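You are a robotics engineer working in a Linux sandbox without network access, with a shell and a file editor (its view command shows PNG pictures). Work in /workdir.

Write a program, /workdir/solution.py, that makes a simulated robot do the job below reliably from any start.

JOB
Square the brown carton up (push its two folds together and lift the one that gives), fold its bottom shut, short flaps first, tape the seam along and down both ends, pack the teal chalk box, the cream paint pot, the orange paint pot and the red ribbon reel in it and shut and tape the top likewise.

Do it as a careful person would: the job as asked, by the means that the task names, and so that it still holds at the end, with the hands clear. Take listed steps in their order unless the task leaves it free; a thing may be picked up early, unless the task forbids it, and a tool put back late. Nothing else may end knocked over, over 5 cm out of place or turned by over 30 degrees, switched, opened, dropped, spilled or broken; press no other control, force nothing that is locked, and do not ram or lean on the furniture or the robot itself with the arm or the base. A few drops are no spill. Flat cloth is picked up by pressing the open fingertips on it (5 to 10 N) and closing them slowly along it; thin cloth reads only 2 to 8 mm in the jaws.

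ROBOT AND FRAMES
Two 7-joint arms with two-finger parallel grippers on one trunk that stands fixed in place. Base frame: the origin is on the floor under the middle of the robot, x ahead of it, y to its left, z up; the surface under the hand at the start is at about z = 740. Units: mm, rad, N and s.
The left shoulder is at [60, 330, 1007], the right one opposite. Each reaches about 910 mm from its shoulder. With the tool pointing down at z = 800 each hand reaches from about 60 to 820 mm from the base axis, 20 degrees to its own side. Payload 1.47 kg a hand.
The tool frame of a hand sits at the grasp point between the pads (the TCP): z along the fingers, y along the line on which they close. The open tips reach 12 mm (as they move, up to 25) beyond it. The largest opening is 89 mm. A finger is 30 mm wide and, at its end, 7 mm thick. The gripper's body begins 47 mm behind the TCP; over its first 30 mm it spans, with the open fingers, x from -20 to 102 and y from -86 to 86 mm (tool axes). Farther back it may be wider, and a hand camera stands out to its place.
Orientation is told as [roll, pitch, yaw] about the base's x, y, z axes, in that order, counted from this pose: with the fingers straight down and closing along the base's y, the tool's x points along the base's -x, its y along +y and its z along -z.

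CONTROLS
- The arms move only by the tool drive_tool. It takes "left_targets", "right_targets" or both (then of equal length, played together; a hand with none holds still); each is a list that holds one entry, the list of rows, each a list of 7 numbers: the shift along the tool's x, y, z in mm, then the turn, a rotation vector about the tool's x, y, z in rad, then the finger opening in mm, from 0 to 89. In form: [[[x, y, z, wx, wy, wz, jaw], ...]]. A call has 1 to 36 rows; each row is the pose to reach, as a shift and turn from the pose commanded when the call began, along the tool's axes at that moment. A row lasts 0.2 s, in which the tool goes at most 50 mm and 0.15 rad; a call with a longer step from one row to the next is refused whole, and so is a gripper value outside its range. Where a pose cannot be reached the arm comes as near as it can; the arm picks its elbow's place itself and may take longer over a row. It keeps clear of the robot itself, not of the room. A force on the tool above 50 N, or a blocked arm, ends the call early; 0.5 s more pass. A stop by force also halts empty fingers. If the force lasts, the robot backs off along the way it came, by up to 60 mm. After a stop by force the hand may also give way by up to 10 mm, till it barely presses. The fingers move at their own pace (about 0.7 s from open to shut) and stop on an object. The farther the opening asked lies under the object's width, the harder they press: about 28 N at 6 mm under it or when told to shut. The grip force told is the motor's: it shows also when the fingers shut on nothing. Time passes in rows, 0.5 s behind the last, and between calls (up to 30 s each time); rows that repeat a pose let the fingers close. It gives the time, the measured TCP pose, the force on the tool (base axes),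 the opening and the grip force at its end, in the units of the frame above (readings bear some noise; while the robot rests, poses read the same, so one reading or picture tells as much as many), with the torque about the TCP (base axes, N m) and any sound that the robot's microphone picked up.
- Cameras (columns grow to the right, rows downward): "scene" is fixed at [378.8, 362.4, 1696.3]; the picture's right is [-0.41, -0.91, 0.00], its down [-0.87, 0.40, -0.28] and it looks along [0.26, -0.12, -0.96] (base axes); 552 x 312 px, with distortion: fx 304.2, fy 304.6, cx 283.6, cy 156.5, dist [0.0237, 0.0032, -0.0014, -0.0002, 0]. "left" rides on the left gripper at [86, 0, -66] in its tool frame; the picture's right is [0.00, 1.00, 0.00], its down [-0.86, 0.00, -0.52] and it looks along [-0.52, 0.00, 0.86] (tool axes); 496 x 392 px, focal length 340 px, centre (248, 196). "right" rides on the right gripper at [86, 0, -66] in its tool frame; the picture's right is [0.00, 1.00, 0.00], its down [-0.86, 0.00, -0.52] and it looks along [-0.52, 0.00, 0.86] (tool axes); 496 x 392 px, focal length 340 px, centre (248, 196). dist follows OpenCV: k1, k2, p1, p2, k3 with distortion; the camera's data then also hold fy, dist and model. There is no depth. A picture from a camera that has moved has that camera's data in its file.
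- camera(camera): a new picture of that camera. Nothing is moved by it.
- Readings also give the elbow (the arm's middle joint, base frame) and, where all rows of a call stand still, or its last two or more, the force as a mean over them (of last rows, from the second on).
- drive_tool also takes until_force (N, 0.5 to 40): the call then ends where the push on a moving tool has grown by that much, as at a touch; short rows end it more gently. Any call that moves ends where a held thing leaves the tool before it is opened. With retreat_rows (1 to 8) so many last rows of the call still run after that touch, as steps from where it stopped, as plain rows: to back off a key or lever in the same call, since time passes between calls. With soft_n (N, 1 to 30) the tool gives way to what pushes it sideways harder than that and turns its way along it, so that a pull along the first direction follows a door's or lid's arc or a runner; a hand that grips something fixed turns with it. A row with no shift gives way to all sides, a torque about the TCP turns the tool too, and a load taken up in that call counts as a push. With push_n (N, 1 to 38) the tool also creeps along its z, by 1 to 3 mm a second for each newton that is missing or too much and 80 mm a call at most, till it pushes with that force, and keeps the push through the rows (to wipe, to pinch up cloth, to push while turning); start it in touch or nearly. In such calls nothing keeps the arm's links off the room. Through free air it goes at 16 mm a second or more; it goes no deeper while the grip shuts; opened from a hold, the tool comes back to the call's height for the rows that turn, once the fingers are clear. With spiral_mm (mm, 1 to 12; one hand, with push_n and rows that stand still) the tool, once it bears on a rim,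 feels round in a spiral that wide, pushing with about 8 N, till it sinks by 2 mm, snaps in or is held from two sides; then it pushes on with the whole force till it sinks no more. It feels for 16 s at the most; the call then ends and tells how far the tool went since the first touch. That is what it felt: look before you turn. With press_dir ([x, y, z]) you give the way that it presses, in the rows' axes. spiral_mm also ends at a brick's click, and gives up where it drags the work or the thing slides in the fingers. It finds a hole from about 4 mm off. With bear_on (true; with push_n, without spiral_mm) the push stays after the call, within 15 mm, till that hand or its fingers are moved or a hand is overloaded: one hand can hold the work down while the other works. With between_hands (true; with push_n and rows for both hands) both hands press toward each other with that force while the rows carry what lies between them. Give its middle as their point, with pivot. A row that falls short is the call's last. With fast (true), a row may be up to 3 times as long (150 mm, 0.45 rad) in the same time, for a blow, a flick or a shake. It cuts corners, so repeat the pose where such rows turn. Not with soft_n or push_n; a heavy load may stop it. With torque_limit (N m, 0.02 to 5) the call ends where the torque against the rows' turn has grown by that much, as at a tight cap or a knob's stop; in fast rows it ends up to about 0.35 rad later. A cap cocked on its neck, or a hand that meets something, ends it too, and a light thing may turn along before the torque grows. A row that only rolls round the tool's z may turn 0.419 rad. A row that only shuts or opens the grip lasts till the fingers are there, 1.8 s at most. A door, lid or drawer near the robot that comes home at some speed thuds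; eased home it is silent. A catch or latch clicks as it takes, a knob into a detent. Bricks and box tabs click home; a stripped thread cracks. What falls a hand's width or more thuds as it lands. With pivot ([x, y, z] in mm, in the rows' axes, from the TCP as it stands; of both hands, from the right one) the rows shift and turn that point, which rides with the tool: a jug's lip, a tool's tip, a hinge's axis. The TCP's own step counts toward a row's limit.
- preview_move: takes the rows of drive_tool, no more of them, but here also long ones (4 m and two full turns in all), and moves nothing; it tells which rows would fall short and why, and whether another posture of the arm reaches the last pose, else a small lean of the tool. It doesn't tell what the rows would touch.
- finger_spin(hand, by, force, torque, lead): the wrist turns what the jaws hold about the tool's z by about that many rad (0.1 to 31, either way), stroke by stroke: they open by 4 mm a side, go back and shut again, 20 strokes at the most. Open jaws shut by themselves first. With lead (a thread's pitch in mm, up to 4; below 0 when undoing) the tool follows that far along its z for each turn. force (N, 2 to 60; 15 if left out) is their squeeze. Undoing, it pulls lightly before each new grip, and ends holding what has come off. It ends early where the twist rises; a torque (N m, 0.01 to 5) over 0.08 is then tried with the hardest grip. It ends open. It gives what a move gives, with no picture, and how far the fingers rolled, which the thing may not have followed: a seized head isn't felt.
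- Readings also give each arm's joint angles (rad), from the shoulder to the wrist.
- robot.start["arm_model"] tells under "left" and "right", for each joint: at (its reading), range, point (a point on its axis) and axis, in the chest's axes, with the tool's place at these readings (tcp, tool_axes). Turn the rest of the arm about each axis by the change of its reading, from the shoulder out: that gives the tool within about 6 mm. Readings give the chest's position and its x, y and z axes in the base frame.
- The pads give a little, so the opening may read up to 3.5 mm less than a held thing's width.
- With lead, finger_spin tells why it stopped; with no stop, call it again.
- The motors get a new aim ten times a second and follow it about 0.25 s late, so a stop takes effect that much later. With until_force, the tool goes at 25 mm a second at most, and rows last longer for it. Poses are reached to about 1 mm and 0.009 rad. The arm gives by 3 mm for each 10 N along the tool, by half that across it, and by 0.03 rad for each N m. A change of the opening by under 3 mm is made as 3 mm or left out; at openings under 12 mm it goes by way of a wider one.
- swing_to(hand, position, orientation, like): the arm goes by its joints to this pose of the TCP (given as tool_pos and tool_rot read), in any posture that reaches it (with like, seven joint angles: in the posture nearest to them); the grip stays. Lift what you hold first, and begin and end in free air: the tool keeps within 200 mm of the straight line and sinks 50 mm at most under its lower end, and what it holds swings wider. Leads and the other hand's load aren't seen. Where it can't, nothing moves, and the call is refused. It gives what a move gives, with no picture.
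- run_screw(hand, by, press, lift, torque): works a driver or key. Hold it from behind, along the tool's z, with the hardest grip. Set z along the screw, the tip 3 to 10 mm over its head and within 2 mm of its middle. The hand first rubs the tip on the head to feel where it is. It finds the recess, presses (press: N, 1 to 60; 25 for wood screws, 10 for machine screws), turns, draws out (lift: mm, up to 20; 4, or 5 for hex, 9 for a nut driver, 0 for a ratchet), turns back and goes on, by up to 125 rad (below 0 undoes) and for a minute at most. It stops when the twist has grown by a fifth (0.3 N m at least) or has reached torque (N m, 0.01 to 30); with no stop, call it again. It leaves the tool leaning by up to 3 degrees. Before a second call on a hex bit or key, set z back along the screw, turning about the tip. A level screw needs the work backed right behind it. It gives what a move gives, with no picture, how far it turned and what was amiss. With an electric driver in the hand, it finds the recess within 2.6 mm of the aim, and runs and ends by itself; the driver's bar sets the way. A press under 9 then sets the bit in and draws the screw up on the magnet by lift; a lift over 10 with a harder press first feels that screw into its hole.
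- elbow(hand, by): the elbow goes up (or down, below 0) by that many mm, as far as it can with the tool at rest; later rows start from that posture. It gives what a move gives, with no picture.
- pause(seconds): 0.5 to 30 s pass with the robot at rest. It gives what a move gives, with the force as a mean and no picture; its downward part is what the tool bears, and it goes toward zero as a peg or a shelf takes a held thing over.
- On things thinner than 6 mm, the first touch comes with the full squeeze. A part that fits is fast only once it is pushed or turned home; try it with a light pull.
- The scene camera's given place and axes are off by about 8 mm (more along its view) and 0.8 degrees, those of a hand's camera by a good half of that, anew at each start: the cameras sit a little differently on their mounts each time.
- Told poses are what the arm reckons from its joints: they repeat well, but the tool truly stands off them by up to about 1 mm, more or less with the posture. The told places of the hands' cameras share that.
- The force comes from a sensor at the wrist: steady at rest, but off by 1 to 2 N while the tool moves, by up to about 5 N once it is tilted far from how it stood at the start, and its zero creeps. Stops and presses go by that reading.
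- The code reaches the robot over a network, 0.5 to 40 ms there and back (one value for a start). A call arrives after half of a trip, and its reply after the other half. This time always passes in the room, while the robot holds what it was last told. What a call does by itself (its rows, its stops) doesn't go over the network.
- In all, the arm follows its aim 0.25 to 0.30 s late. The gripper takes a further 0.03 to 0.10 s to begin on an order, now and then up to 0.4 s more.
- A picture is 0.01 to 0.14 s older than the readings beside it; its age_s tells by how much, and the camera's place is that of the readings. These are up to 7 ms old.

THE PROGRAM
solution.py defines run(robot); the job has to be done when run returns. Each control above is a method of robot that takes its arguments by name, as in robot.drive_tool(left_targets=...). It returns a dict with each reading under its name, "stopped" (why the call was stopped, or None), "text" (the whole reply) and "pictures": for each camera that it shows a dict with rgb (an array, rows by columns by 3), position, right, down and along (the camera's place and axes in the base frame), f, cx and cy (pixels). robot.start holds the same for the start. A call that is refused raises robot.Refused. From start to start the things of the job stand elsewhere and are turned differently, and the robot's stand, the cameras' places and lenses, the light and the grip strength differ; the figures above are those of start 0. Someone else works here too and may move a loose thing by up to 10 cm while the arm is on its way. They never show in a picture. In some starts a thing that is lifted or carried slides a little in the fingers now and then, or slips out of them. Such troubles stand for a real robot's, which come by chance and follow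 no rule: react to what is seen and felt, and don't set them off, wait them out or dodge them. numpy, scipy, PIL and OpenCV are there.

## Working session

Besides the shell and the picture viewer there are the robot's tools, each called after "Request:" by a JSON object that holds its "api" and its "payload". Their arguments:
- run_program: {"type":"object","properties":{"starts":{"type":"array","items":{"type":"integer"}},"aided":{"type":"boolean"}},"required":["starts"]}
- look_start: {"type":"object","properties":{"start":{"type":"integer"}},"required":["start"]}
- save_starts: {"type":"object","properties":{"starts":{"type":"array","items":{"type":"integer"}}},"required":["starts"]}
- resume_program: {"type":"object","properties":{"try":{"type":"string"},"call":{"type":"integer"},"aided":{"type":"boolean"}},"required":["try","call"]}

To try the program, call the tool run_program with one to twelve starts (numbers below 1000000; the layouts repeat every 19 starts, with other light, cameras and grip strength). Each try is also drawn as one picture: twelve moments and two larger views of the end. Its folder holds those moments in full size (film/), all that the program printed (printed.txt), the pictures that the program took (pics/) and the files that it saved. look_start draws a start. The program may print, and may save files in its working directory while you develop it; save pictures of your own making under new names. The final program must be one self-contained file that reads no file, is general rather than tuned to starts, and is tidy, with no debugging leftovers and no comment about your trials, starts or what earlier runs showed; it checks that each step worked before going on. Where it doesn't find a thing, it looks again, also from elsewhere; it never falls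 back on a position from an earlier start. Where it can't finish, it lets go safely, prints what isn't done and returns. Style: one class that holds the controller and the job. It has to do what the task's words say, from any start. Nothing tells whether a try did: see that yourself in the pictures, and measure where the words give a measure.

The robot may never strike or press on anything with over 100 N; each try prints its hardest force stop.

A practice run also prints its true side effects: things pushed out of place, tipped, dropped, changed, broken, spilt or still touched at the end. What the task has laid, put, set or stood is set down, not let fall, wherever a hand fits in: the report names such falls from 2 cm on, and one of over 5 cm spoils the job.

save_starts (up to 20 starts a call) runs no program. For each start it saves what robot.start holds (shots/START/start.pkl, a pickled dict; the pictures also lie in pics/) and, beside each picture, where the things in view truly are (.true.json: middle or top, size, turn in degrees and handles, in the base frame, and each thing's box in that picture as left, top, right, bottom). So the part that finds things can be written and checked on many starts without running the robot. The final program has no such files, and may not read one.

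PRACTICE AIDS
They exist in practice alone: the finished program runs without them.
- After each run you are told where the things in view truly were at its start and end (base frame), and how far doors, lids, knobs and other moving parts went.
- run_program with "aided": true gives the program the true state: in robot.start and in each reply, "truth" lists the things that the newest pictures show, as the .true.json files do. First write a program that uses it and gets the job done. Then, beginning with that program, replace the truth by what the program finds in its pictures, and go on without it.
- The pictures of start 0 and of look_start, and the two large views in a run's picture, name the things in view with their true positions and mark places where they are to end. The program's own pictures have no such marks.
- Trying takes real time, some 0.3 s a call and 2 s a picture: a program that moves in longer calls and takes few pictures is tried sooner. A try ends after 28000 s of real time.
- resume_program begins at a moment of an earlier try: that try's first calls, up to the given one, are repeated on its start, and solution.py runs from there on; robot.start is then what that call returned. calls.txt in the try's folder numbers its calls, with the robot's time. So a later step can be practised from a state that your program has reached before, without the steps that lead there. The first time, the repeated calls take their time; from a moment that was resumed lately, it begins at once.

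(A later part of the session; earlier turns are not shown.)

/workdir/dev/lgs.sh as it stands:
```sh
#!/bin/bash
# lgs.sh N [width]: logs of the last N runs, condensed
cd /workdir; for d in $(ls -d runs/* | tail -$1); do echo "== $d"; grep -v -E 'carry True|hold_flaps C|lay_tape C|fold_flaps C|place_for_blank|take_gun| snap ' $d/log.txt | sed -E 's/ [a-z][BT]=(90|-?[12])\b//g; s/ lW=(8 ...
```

Request:
{"api": "run_program", "payload": {"starts": [1,8,9,15], "aided": true}}

```text
start 1: the program ran to its end; ended at 439 s after 179 calls; force stops 0; side effects: none; picture: runs/058_start1/film.png
truly, at the start (base frame, mm): brown carton middle [499.0, 70.0, 742.0], turned -95.0 degrees; teal chalk box middle [579.0, 355.0, 752.0], turned 55.0 degrees; brown carton inside top [457.0, 73.0, 819.0], turned -95.0 degrees; cream paint pot middle [490.0, 285.0, 767.0], turned 79.0 degrees; orange paint pot middle [388.0, 333.0, 767.0], turned 154.0 degrees; red ribbon reel middle [592.0, 251.0, 755.0], turned 109.0 degrees; brown carton back wall middle [487.0, -80.0, 751.0], turned to 178.0 degrees (shut 90.0, open 0.0); brown carton back bottom flap middle [401.0, -73.0, 751.0], turned to 0.0 degrees (shut 90.0, open 0.0); brown carton back top flap middle [573.0, -87.0, 751.0], turned to 0.0 degrees (shut 90.0, open 0.0); brown carton front bottom flap middle [413.0, 76.0, 742.0], turned to -0.0 degrees (shut 90.0, open 0.0); brown carton left wall middle [502.0, 105.0, 748.0], turned to 2.0 degrees (shut 90.0, open 0.0); brown carton left bottom flap middle [420.0, 111.0, 748.0], turned to 0.0 degrees (shut 90.0, open 0.0); brown carton front top flap middle [585.0, 63.0, 742.0], turned to -0.0 degrees (shut 90.0, open 0.0); red tape gun middle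 [459.0, -300.0, 769.0], turned 14.0 degrees; brown carton left top flap middle [584.0, 98.0, 748.0], turned to 0.0 degrees (shut 90.0, open 0.0); carton leaflet middle [784.0, 4.0, 873.0], turned -85.0 degrees
truly, at the end (base frame, mm): brown carton middle [439.0, 11.0, 864.0], turned -26.0 degrees; brown carton inside top [472.0, 81.0, 906.0], turned -26.0 degrees; cream paint pot middle [490.0, 285.0, 767.0], turned 79.0 degrees; orange paint pot middle [388.0, 333.0, 767.0], turned 154.0 degrees; red ribbon reel middle [592.0, 251.0, 755.0], turned 109.0 degrees; brown carton back bottom flap middle [490.0, 115.0, 912.0], turned to 90.3 degrees (shut 90.0, open 0.0); brown carton right bottom flap middle [539.0, 49.0, 908.0], turned to 90.0 degrees (shut 90.0, open 0.0); brown carton front bottom flap middle [456.0, 46.0, 912.0], turned to 90.2 degrees (shut 90.0, open 0.0); brown carton back wall middle [506.0, 150.0, 864.0], turned to 90.2 degrees (shut 90.0, open 0.0); brown carton left bottom flap middle [406.0, 113.0, 908.0], turned to 90.0 degrees (shut 90.0, open 0.0); red tape gun middle [465.0, -302.0, 769.0], turned 14.0 degrees; brown carton left wall middle [372.0, 129.0, 864.0], turned to 89.8 degrees (shut 90.0, open 0.0); brown carton back top flap middle [506.0, 149.0, 778.0], turned to 1.1 degrees (shut 90.0, open 0.0); red rose pick middle [425.0, -507.0, 777.0], turned -27.0 degrees; orange pumpkin pick middle [500.0, -508.0, 782.0], turned -121.0 degrees; brown carton front top flap middle [439.0, 12.0, 778.0], turned to 0.9 degrees (shut 90.0, open 0.0)
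truly, parts that move: brown carton back wall turns from 90 (shut) to 0 (open) degrees: 178 at the start, 45 to 178 on the way, 90.2 at the end; brown carton back bottom flap turns from 90 (shut) to 0 (open) degrees: 0 at the start, 0 to 90.3 on the way, 90.3 at the end; brown carton back top flap turns from 90 (shut) to 0 (open) degrees: 0 at the start, 0 to 3.1 on the way, 1.1 at the end; brown carton front bottom flap turns from 90 (shut) to 0 (open) degrees: -0 at the start, -1.5 to 90.3 on the way, 90.2 at the end; brown carton left wall turns from 90 (shut) to 0 (open) degrees: 2 at the start, 2 to 135 on the way, 89.8 at the end; brown carton left bottom flap turns from 90 (shut) to 0 (open) degrees: 0 at the start, 0 to 90 on the way, 90 at the end; brown carton front top flap turns from 90 (shut) to 0 (open) degrees: -0 at the start, -1.2 to 1.2 on the way, 0.9 at the end; brown carton left top flap turns from 90 (shut) to 0 (open) degrees: 0 at the start, 0 to 0 on the way, 0 at the end
Stopped: the tape gun didn't get along. Not done: taping the bottom, turning it over, packing, shutting the top, taping the top.

start 8: the program ran to its end; ended at 336 s after 146 calls; force stops 0; side effects: none; picture: runs/058_start8/film.png
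truly, at the start (base frame, mm): brown carton middle [588.0, 56.0, 742.0], turned -110.0 degrees; teal chalk box middle [679.0, 376.0, 752.0], turned 40.0 degrees; brown carton inside top [548.0, 71.0, 818.0], turned -110.0 degrees; cream paint pot middle [463.0, 251.0, 767.0], turned -128.0 degrees; orange paint pot middle [546.0, 353.0, 767.0], turned -134.0 degrees; red ribbon reel middle [670.0, 224.0, 755.0], turned -6.0 degrees; brown carton back bottom flap middle [454.0, -54.0, 751.0], turned to 0.0 degrees (shut 90.0, open 0.0); brown carton back wall middle [535.0, -84.0, 751.0], turned to 178.0 degrees (shut 90.0, open 0.0); brown carton front bottom flap middle [507.0, 87.0, 742.0], turned to 0.0 degrees (shut 90.0, open 0.0); brown carton back top flap middle [616.0, -114.0, 751.0], turned to 0.0 degrees (shut 90.0, open 0.0); brown carton left bottom flap middle [523.0, 118.0, 748.0], turned to 0.0 degrees (shut 90.0, open 0.0); brown carton left wall middle [600.0, 89.0, 748.0], turned to 2.0 degrees (shut 90.0, open 0.0); brown carton front top flap middle [669.0, 26.0, 742.0], turned to 0.0 degrees (shut 90.0, open 0.0); brown carton left top flap middle [677.0, 60.0, 748.0], turned to 0.0 degrees (shut 90.0, open 0.0); red tape gun middle [700.0, -286.0, 769.0], turned 2.0 degrees
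truly, at the end (base frame, mm): brown carton middle [479.0, -16.0, 864.0], turned -28.0 degrees; teal chalk box middle [679.0, 376.0, 752.0], turned 40.0 degrees; brown carton inside top [514.0, 52.0, 906.0], turned -28.0 degrees; cream paint pot middle [463.0, 251.0, 767.0], turned -128.0 degrees; orange paint pot middle [546.0, 353.0, 767.0], turned -134.0 degrees; red ribbon reel middle [670.0, 224.0, 755.0], turned -6.0 degrees; red tape gun middle [706.0, -287.0, 769.0], turned 2.0 degrees; orange pumpkin pick middle [650.0, -508.0, 782.0], turned -121.0 degrees; yellow taper candle middle [722.0, -508.0, 807.0], turned -90.0 degrees; red rose pick middle [575.0, -507.0, 777.0], turned -27.0 degrees; green hydrangea pick middle [650.0, -580.0, 783.0], turned 67.0 degrees; little chalk sign middle [721.0, -580.0, 782.0], turned -90.0 degrees; orange pumpkin pick middle [578.0, -580.0, 782.0], turned 20.0 degrees; brown carton left bottom flap middle [449.0, 87.0, 911.0], turned to 86.1 degrees (shut 90.0, open 0.0); brown carton right bottom flap middle [580.0, 18.0, 911.0], turned to 86.1 degrees (shut 90.0, open 0.0); brown carton back bottom flap middle [539.0, 98.0, 941.0], turned to 41.1 degrees (shut 90.0, open 0.0)
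truly, parts that move: brown carton back bottom flap turns from 90 (shut) to 0 (open) degrees: 0 at the start, 0 to 85.9 on the way, 41.1 at the end; brown carton back wall turns from 90 (shut) to 0 (open) degrees: 178 at the start, 45.2 to 178 on the way, 90.1 at the end; brown carton front bottom flap turns from 90 (shut) to 0 (open) degrees: 0 at the start, -1.5 to 74.9 on the way, 41.1 at the end; brown carton back top flap turns from 90 (shut) to 0 (open) degrees: 0 at the start, 0 to 4.5 on the way, 1 at the end; brown carton left bottom flap turns from 90 (shut) to 0 (open) degrees: 0 at the start, 0 to 89.5 on the way, 86.1 at the end; brown carton left wall turns from 90 (shut) to 0 (open) degrees: 2 at the start, 2 to 134.8 on the way, 89.9 at the end; brown carton front top flap turns from 90 (shut) to 0 (open) degrees: 0 at the start, -1.8 to 1.5 on the way, 1.5 at the end; brown carton left top flap turns from 90 (shut) to 0 (open) degrees: 0 at the start, 0 to 0 on the way, 0 at the end
Stopped: the tape gun can't be brought to the carton. Not done: taping the bottom, turning it over, packing, shutting the top, taping the top.

start 9: the program ran to its end; ended at 358 s after 156 calls; force stops 0; side effects: none; picture: runs/058_start9/film.png
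truly, at the start (base frame, mm): brown carton middle [517.0, 126.0, 742.0], turned -73.0 degrees; teal chalk box middle [580.0, 365.0, 752.0], turned -41.0 degrees; brown carton inside top [476.0, 114.0, 818.0], turned -73.0 degrees; cream paint pot middle [493.0, 488.0, 767.0], turned 61.0 degrees; orange paint pot middle [457.0, 347.0, 767.0], turned 48.0 degrees; red ribbon reel middle [688.0, 369.0, 755.0], turned 82.0 degrees; brown carton back bottom flap middle [477.0, -42.0, 751.0], turned to 0.0 degrees (shut 90.0, open 0.0); brown carton front bottom flap middle [434.0, 102.0, 742.0], turned to 0.0 degrees (shut 90.0, open 0.0); brown carton back wall middle [560.0, -17.0, 751.0], turned to 178.0 degrees (shut 90.0, open 0.0); brown carton left bottom flap middle [428.0, 136.0, 748.0], turned to 0.0 degrees (shut 90.0, open 0.0); brown carton left wall middle [507.0, 160.0, 748.0], turned to 2.0 degrees (shut 90.0, open 0.0); brown carton back top flap middle [642.0, 7.0, 751.0], turned to 0.0 degrees (shut 90.0, open 0.0); red tape gun middle [582.0, -243.0, 769.0], turned 8.0 degrees; brown carton front top flap middle [599.0, 151.0, 742.0], turned to 0.0 degrees (shut 90.0, open 0.0); brown carton left top flap middle [586.0, 183.0, 748.0], turned to 0.0 degrees (shut 90.0, open 0.0)
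truly, at the end (base frame, mm): brown carton middle [477.0, 31.0, 864.0], turned -37.0 degrees; teal chalk box middle [580.0, 365.0, 752.0], turned -41.0 degrees; brown carton inside top [523.0, 92.0, 906.0], turned -37.0 degrees; cream paint pot middle [493.0, 488.0, 767.0], turned 61.0 degrees; orange paint pot middle [457.0, 347.0, 767.0], turned 48.0 degrees; red ribbon reel middle [688.0, 369.0, 755.0], turned 82.0 degrees; brown carton back bottom flap middle [573.0, 151.0, 950.0], turned to -0.1 degrees (shut 90.0, open 0.0); brown carton front bottom flap middle [480.0, 35.0, 950.0], turned to 7.9 degrees (shut 90.0, open 0.0); brown carton right bottom flap middle [588.0, 44.0, 927.0], turned to 61.1 degrees (shut 90.0, open 0.0); brown carton left bottom flap middle [465.0, 136.0, 915.0], turned to 80.0 degrees (shut 90.0, open 0.0); brown carton back wall middle [573.0, 151.0, 864.0], turned to 91.4 degrees (shut 90.0, open 0.0); brown carton left wall middle [436.0, 159.0, 864.0], turned to 88.5 degrees (shut 90.0, open 0.0); brown carton back top flap middle [572.0, 151.0, 778.0], turned to 0.8 degrees (shut 90.0, open 0.0); brown carton front top flap middle [477.0, 31.0, 778.0], turned to -0.3 degrees (shut 90.0, open 0.0); brown carton left top flap middle [436.0, 159.0, 782.0], turned to 0.0 degrees (shut 90.0, open 0.0); brown carton right top flap middle [614.0, 23.0, 782.0], turned to -0.0 degrees (shut 90.0, open 0.0)
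truly, parts that move: brown carton back bottom flap turns from 90 (shut) to 0 (open) degrees: 0 at the start, -0.1 to 0.1 on the way, -0.1 at the end; brown carton front bottom flap turns from 90 (shut) to 0 (open) degrees: 0 at the start, -0.5 to 29.6 on the way, 7.9 at the end; brown carton back wall turns from 90 (shut) to 0 (open) degrees: 178 at the start, 45.3 to 178 on the way, 91.4 at the end; brown carton left bottom flap turns from 90 (shut) to 0 (open) degrees: 0 at the start, 0 to 84.5 on the way, 80 at the end; brown carton left wall turns from 90 (shut) to 0 (open) degrees: 2 at the start, 2 to 134.7 on the way, 88.5 at the end; brown carton back top flap turns from 90 (shut) to 0 (open) degrees: 0 at the start, 0 to 6.8 on the way, 0.8 at the end; brown carton front top flap turns from 90 (shut) to 0 (open) degrees: 0 at the start, -4.3 to 0.1 on the way, -0.3 at the end; brown carton left top flap turns from 90 (shut) to 0 (open) degrees: 0 at the start, 0 to 0 on the way, 0 at the end
Stopped: the carton isn't as it should be. Not done: shutting the bottom, taping the bottom, turning it over, packing, shutting the top, taping the top.

start 15: the program ran to its end; ended at 356 s after 178 calls; force stops 0; side effects: none; picture: runs/058_start15/film.png
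truly, at the start (base frame, mm): brown carton middle [557.0, 173.0, 742.0], turned -110.0 degrees; teal chalk box middle [396.0, 341.0, 752.0], turned 107.0 degrees; brown carton inside top [517.0, 187.0, 818.0], turned -110.0 degrees; cream paint pot middle [457.0, 469.0, 767.0], turned 103.0 degrees; orange paint pot middle [552.0, 428.0, 767.0], turned 108.0 degrees; red ribbon reel middle [724.0, 413.0, 755.0], turned -141.0 degrees; brown carton back bottom flap middle [425.0, 61.0, 751.0], turned to 0.0 degrees (shut 90.0, open 0.0); brown carton back wall middle [506.0, 32.0, 751.0], turned to 178.0 degrees (shut 90.0, open 0.0); brown carton left bottom flap middle [491.0, 234.0, 748.0], turned to 0.0 degrees (shut 90.0, open 0.0); brown carton front bottom flap middle [476.0, 202.0, 742.0], turned to 0.0 degrees (shut 90.0, open 0.0); brown carton back top flap middle [587.0, 3.0, 751.0], turned to 0.0 degrees (shut 90.0, open 0.0); brown carton left wall middle [569.0, 206.0, 748.0], turned to 2.0 degrees (shut 90.0, open 0.0); brown carton front top flap middle [638.0, 144.0, 742.0], turned to 0.0 degrees (shut 90.0, open 0.0); brown carton left top flap middle [646.0, 178.0, 748.0], turned to 0.0 degrees (shut 90.0, open 0.0)
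truly, at the end (base frame, mm): brown carton middle [473.0, 48.0, 864.0], turned -32.0 degrees; teal chalk box middle [396.0, 341.0, 752.0], turned 107.0 degrees; brown carton inside top [514.0, 113.0, 906.0], turned -32.0 degrees; cream paint pot middle [457.0, 469.0, 767.0], turned 103.0 degrees; orange paint pot middle [552.0, 428.0, 767.0], turned 108.0 degrees; red ribbon reel middle [724.0, 413.0, 755.0], turned -141.0 degrees; brown carton back bottom flap middle [560.0, 176.0, 950.0], turned to -2.0 degrees (shut 90.0, open 0.0); brown carton front bottom flap middle [473.0, 48.0, 950.0], turned to -0.4 degrees (shut 90.0, open 0.0); brown carton right bottom flap middle [586.0, 68.0, 933.0], turned to 50.1 degrees (shut 90.0, open 0.0); brown carton left bottom flap middle [444.0, 156.0, 935.0], turned to 45.7 degrees (shut 90.0, open 0.0); brown carton back wall middle [559.0, 175.0, 864.0], turned to 91.9 degrees (shut 90.0, open 0.0); brown carton back top flap middle [557.0, 172.0, 778.0], turned to 5.9 degrees (shut 90.0, open 0.0); brown carton front top flap middle [472.0, 46.0, 778.0], turned to -3.9 degrees (shut 90.0, open 0.0); brown carton left top flap middle [421.0, 171.0, 781.0], turned to -0.5 degrees (shut 90.0, open 0.0)
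truly, parts that move: brown carton back bottom flap turns from 90 (shut) to 0 (open) degrees: 0 at the start, -8.8 to 0 on the way, -2 at the end; brown carton back wall turns from 90 (shut) to 0 (open) degrees: 178 at the start, 45 to 178 on the way, 91.9 at the end; brown carton left bottom flap turns from 90 (shut) to 0 (open) degrees: 0 at the start, 0 to 87.7 on the way, 45.7 at the end; brown carton front bottom flap turns from 90 (shut) to 0 (open) degrees: 0 at the start, -4.8 to 1.6 on the way, -0.4 at the end; brown carton back top flap turns from 90 (shut) to 0 (open) degrees: 0 at the start, -1.4 to 6.9 on the way, 5.9 at the end; brown carton left wall turns from 90 (shut) to 0 (open) degrees: 2 at the start, 2 to 135 on the way, 88.1 at the end; brown carton front top flap turns from 90 (shut) to 0 (open) degrees: 0 at the start, -4.8 to 11.9 on the way, -3.9 at the end; brown carton left top flap turns from 90 (shut) to 0 (open) degrees: 0 at the start, -0.5 to 0 on the way, -0.5 at the end
Stopped: the carton isn't as it should be. Not done: shutting the bottom, taping the bottom, turning it over, packing, shutting the top, taping the top.
```

```bash
cd /workdir; dev/lgs.sh 4
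```

```text
== runs/058_start1
#27 survey [492.3 -5.6 -94.6 2. ] 236.0 474.0 (692.0, 24.0, 6) tea[-1 0 -1] cre[-1 0 0] ora[-1 0 0] red[-1 0 0] gun[ 0 -1 0]
#41 fc lying_tube [426.4 22.4 -91.3 2.2] [0.99] C[428 97 742] y-91 t0 lW=2
#54 take_folds 372.43073781134314 0.89
#70 fc lying_tube [423.7 -39.8 -92.2 82.2] [0.21, 0.85] lW=83
#70 place_for_carton [470. 75. -25.]
#83 fc st [470.1 74.4 -90.8 89.7 0.4 0.7] [0.82, 0.82] C[393 75 864] y-90
#95 fc st [468.5 74.5 -51.5 90.4 0.7 1. ] [0.78, 0.78] C[408 28 864] y-51
#111 fc st [468.9 74.4 -25. 90.3 0.9 0.9] [0.72, 0.72] C[436 6 864] y-25
#128 fc st [472.5 80.9 -25.4 91.2 86. 45. ] [0.69, 0.69] C[439 10 864] y-26 bB=43 fB=43 lB=86 rB=86
#140 seat_seen [-56.1 -16. 46.3] 0.96 true 44.2 [-55.8 -17.4 -2.6]
#144 seat_seen [-58.1 -15. 44.5] 0.99 true 44.2 [-55.6 -17.8 -2.6]
 #172 SHORT lay_tape<tape right row 19 (row 19: the arm would meet the robot's body; short by 8.0 mm and 0.0 rad)
#172 lay_tape RAISED Unfinished("the tape gun didn't get along") C[440 11 864] y-26
#178 put_gun_back (([ 465, -302, 769]), 14.0, 0)
Stopped: the tape gun didn't get along. Not done: taping the bottom, turning it over, packing, shutting the top, taping the top.
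== runs/058_start15
#41 survey [ 531.6 100.8 -109.6 2. ] 286.0 528.0 (760.0, 78.0, 0) tea[-1 -3 0] cre[-1 -2 0] ora[-1 -2 0] red[-1 -1 0] gun[ 0 -2 1]
#59 fc lying_tube [523.9 77.7 -92.3 2.3] [0.99] C[526 154 742] y-92 t0 lW=2
#69 take_folds 373.4062639032381 0.81
#93 fc lying_tube [521.7 30. -92.5 81.9] [0.83, 0.88] lW=82
#93 place_for_carton [515. 45. -25.]
#109 fc st [515.2 44. -90.5 89.6 -0.1 0.9] [0.83, 0.83] C[438 45 864] y-90
#124 fc st [514.9 43.2 -51.5 90.3 0.6 0.8] [0.79, 0.79] C[453 -3 864] y-51
 #132 >> carry<bring_to hardest press of base, trunk or arm so far 33 N [300 154 995] [ 84 -314 1303]
#140 fc st [469.1 64.5 -17.3 89.3 -0.5 -0.9] [0.27, 0.67] C[444 -8 864] y-17 lB=34
#150 fc st [514.9 43.8 -24.8 89.5 0.6 -0.6] [0.65, 0.65] C[480 -24 864] y-25 lB=34 lW=88
#177 fc RAISED Unfinished("the carton isn't as it should be") C[473 48 864] y-32 bT=6 fT=-4 lB=46 lW=88 rB=50
Stopped: the carton isn't as it should be. Not done: shutting the bottom, taping the bottom, turning it over, packing, shutting the top, taping the top.
== runs/058_start8
#27 survey [ 560.7 -14. -110.3 2. ] 383.0 474.0 (818.0, -6.0, -4) tea[-2 0 -1] cre[-2 -1 0] ora[-1 0 0] red[-2 0 0] gun[-1 -1 0]
#43 fc lying_tube [560.8 -10.2 -91.6 2.2] [0.97] C[564 64 742] y-92 t0 lW=2
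#53 take_folds 372.2489440951805 0.79
#71 fc lying_tube [559.4 -88.5 -91.1 82.3] [0.21, 0.92] lW=83
#71 place_for_carton [508. 45. -25.]
#83 fc st [508. 45.3 -90.5 89.8 -0. 0.5] [0.86] C[431 45 864] y-90
#94 fc st [507.3 45.4 -51.4 89.7 0.2 0.6] [0.83, 0.83] C[447 -2 864] y-51
#106 fc st [507.8 44.8 -24.8 89.4 -0.1 1. ] [0.78, 0.78] C[475 -24 864] y-25
#126 fc st [513.9 52.8 -27.9 90.7 86. 42.8] [0.7, 0.71] C[479 -16 864] y-28 bB=41 fB=41 lB=86 rB=86
#136 seat_seen [-56.2 -15.8 46.9] 0.99 true 45.6 [-55.3 -17.6 -1.7]
 #139 SHORT lay_tape<tape right row 1 (row 1: the arm is stretched; short by 6.0 mm and 0.0 rad)
#139 lay_tape RAISED Unfinished("the tape gun can't be brought to the carton") C[479 -16 864] y-28 bB=41 fB=41 lB=86
 #140 SHORT put_gun_back<let_go right row 2 (row 2: the arm is stretched; short by 11.0 mm and 0.0 rad)
 #141 SHORT put_gun_back<let_go right row 1 (row 1: the arm is stretched; short by 6.0 mm and 0.017 rad)
#145 put_gun_back (([ 706, -287, 769]), 2.0, 0)
Stopped: the tape gun can't be brought to the carton. Not done: taping the bottom, turning it over, packing, shutting the top, taping the top.
== runs/058_start9
#27 survey [538.3 53.9 -73.3 2. ] 336.0 530.0 (750.0, 110.0, 8) tea[0 0 1] cre[-1 -1 0] ora[-1 0 0] red[-1 0 0] gun[1 0 0]
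#43 fc lying_tube [528.4 69.4 -86.3 2. ] [0.97] C[523 145 742] y-86 t0 lW=2
#53 take_folds 372.47378738723086 0.82
#71 fc lying_tube [526.9 62.3 -85.4 32.3] [0.02, 0.23, 0.95] lW=32
#80 take_folds 350.8370710390096 0.99
#97 fc lying_tube [527.3 58.3 -85.4 83.9] [0.24, 0.95] lW=84
#97 place_for_carton [506. 45. -25.]
#108 fc st [506.2 44.8 -90.2 88.8 0.2 0.7] [0.89] C[429 45 864] y-90
#119 fc st [506.2 44.7 -51.9 90.3 0.2 0.6] [0.8, 0.8] C[445 -2 864] y-52
#130 fc st [505.5 44.8 -25.6 91. 1.6 0.4] [0.83, 0.83] C[472 -25 864] y-25
#155 fc RAISED Unfinished("the carton isn't as it should be") C[477 31 864] y-37 fB=8 lB=80 lW=88 rB=61
Stopped: the carton isn't as it should be. Not done: shutting the bottom, taping the bottom, turning it over, packing, shutting the top, taping the top.
```

```bash
cd /workdir; grep -n "carry True" runs/058_start15/log.txt runs/058_start9/log.txt | cut -c1-140; grep "fold_flaps" runs/058_start9/log.txt runs/058_start15/log.txt| cut -c1-170; sed -n 128,150p runs/058_start9/calls.txt | tr '\n' ';'; ls runs/058_start9/film | tr '\n' ' '
```

```text
runs/058_start15/log.txt:8:#102 carry True [-21 -10  15  15  12  22  11] [ 2  6 -2 12  6 20 19] swings 30
runs/058_start15/log.txt:10:#117 carry True [-14 -15   8  24  14  20  16] [ 3  7 -1 10  4 17 11] swings 34
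runs/058_start15/log.txt:13:#137 carry True [-22 -15  10  15  18  25   7] [ 6 -1 -2 21  5 11 22] swings 44
runs/058_start15/log.txt:15:#147 carry True [-22 -14  10  15  17  24   7] [ 7 -3 -2 23  3  8 23] swings 44
runs/058_start9/log.txt:10:#105 carry True [ 0  2  0 17  4 16 16] [ 3  6 -2 13  6 20 19] swings 8
runs/058_start9/log.txt:12:#116 carry True [ 1 -6  2 26  5  9 22] [ 3  6 -1 11  5 16 11] swings 8
runs/058_start9/log.txt:14:#127 carry True [ 0  3  2 16  4 14 12] [ 6 -2 -2 22  5 10 22] swings 8
runs/058_start9/log.txt:#142 fold_flaps C[477  31 864] y-37 t90 fB=8 lB=80 lW=88 rB=61
runs/058_start15/log.txt:#164 fold_flaps C[473  48 864] y-32 t90 bB=-2 bT=6 fT=-4 lB=46 lW=88 rB=50
128 288.6 s drive_tool;129 288.6 s camera;130 288.6 s camera;131 290.3 s swing_to;132 298.3 s drive_tool;133 299.1 s drive_tool;134 300.4 s drive_tool;135 307.2 s drive_tool;136 312.6 s drive_tool;137 317.8 s drive_tool;138 319.6 s drive_tool;139 321.2 s drive_tool;140 325.7 s drive_tool;141 331.5 s drive_tool;142 335.3 s drive_tool;143 343.2 s drive_tool;144 346.6 s drive_tool;145 347.8 s swing_to;146 349.0 s swing_to;147 350.1 s swing_to;148 350.2 s camera;149 350.2 s camera;150 353.1 s drive_tool;00_0s.png 01_22s.png 02_41s.png 03_72s.png 04_93s.png 05_118s.png 06_142s.png 07_178s.png 08_213s.png 09_270s.png 10_318s.png 11_358s.png 
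```

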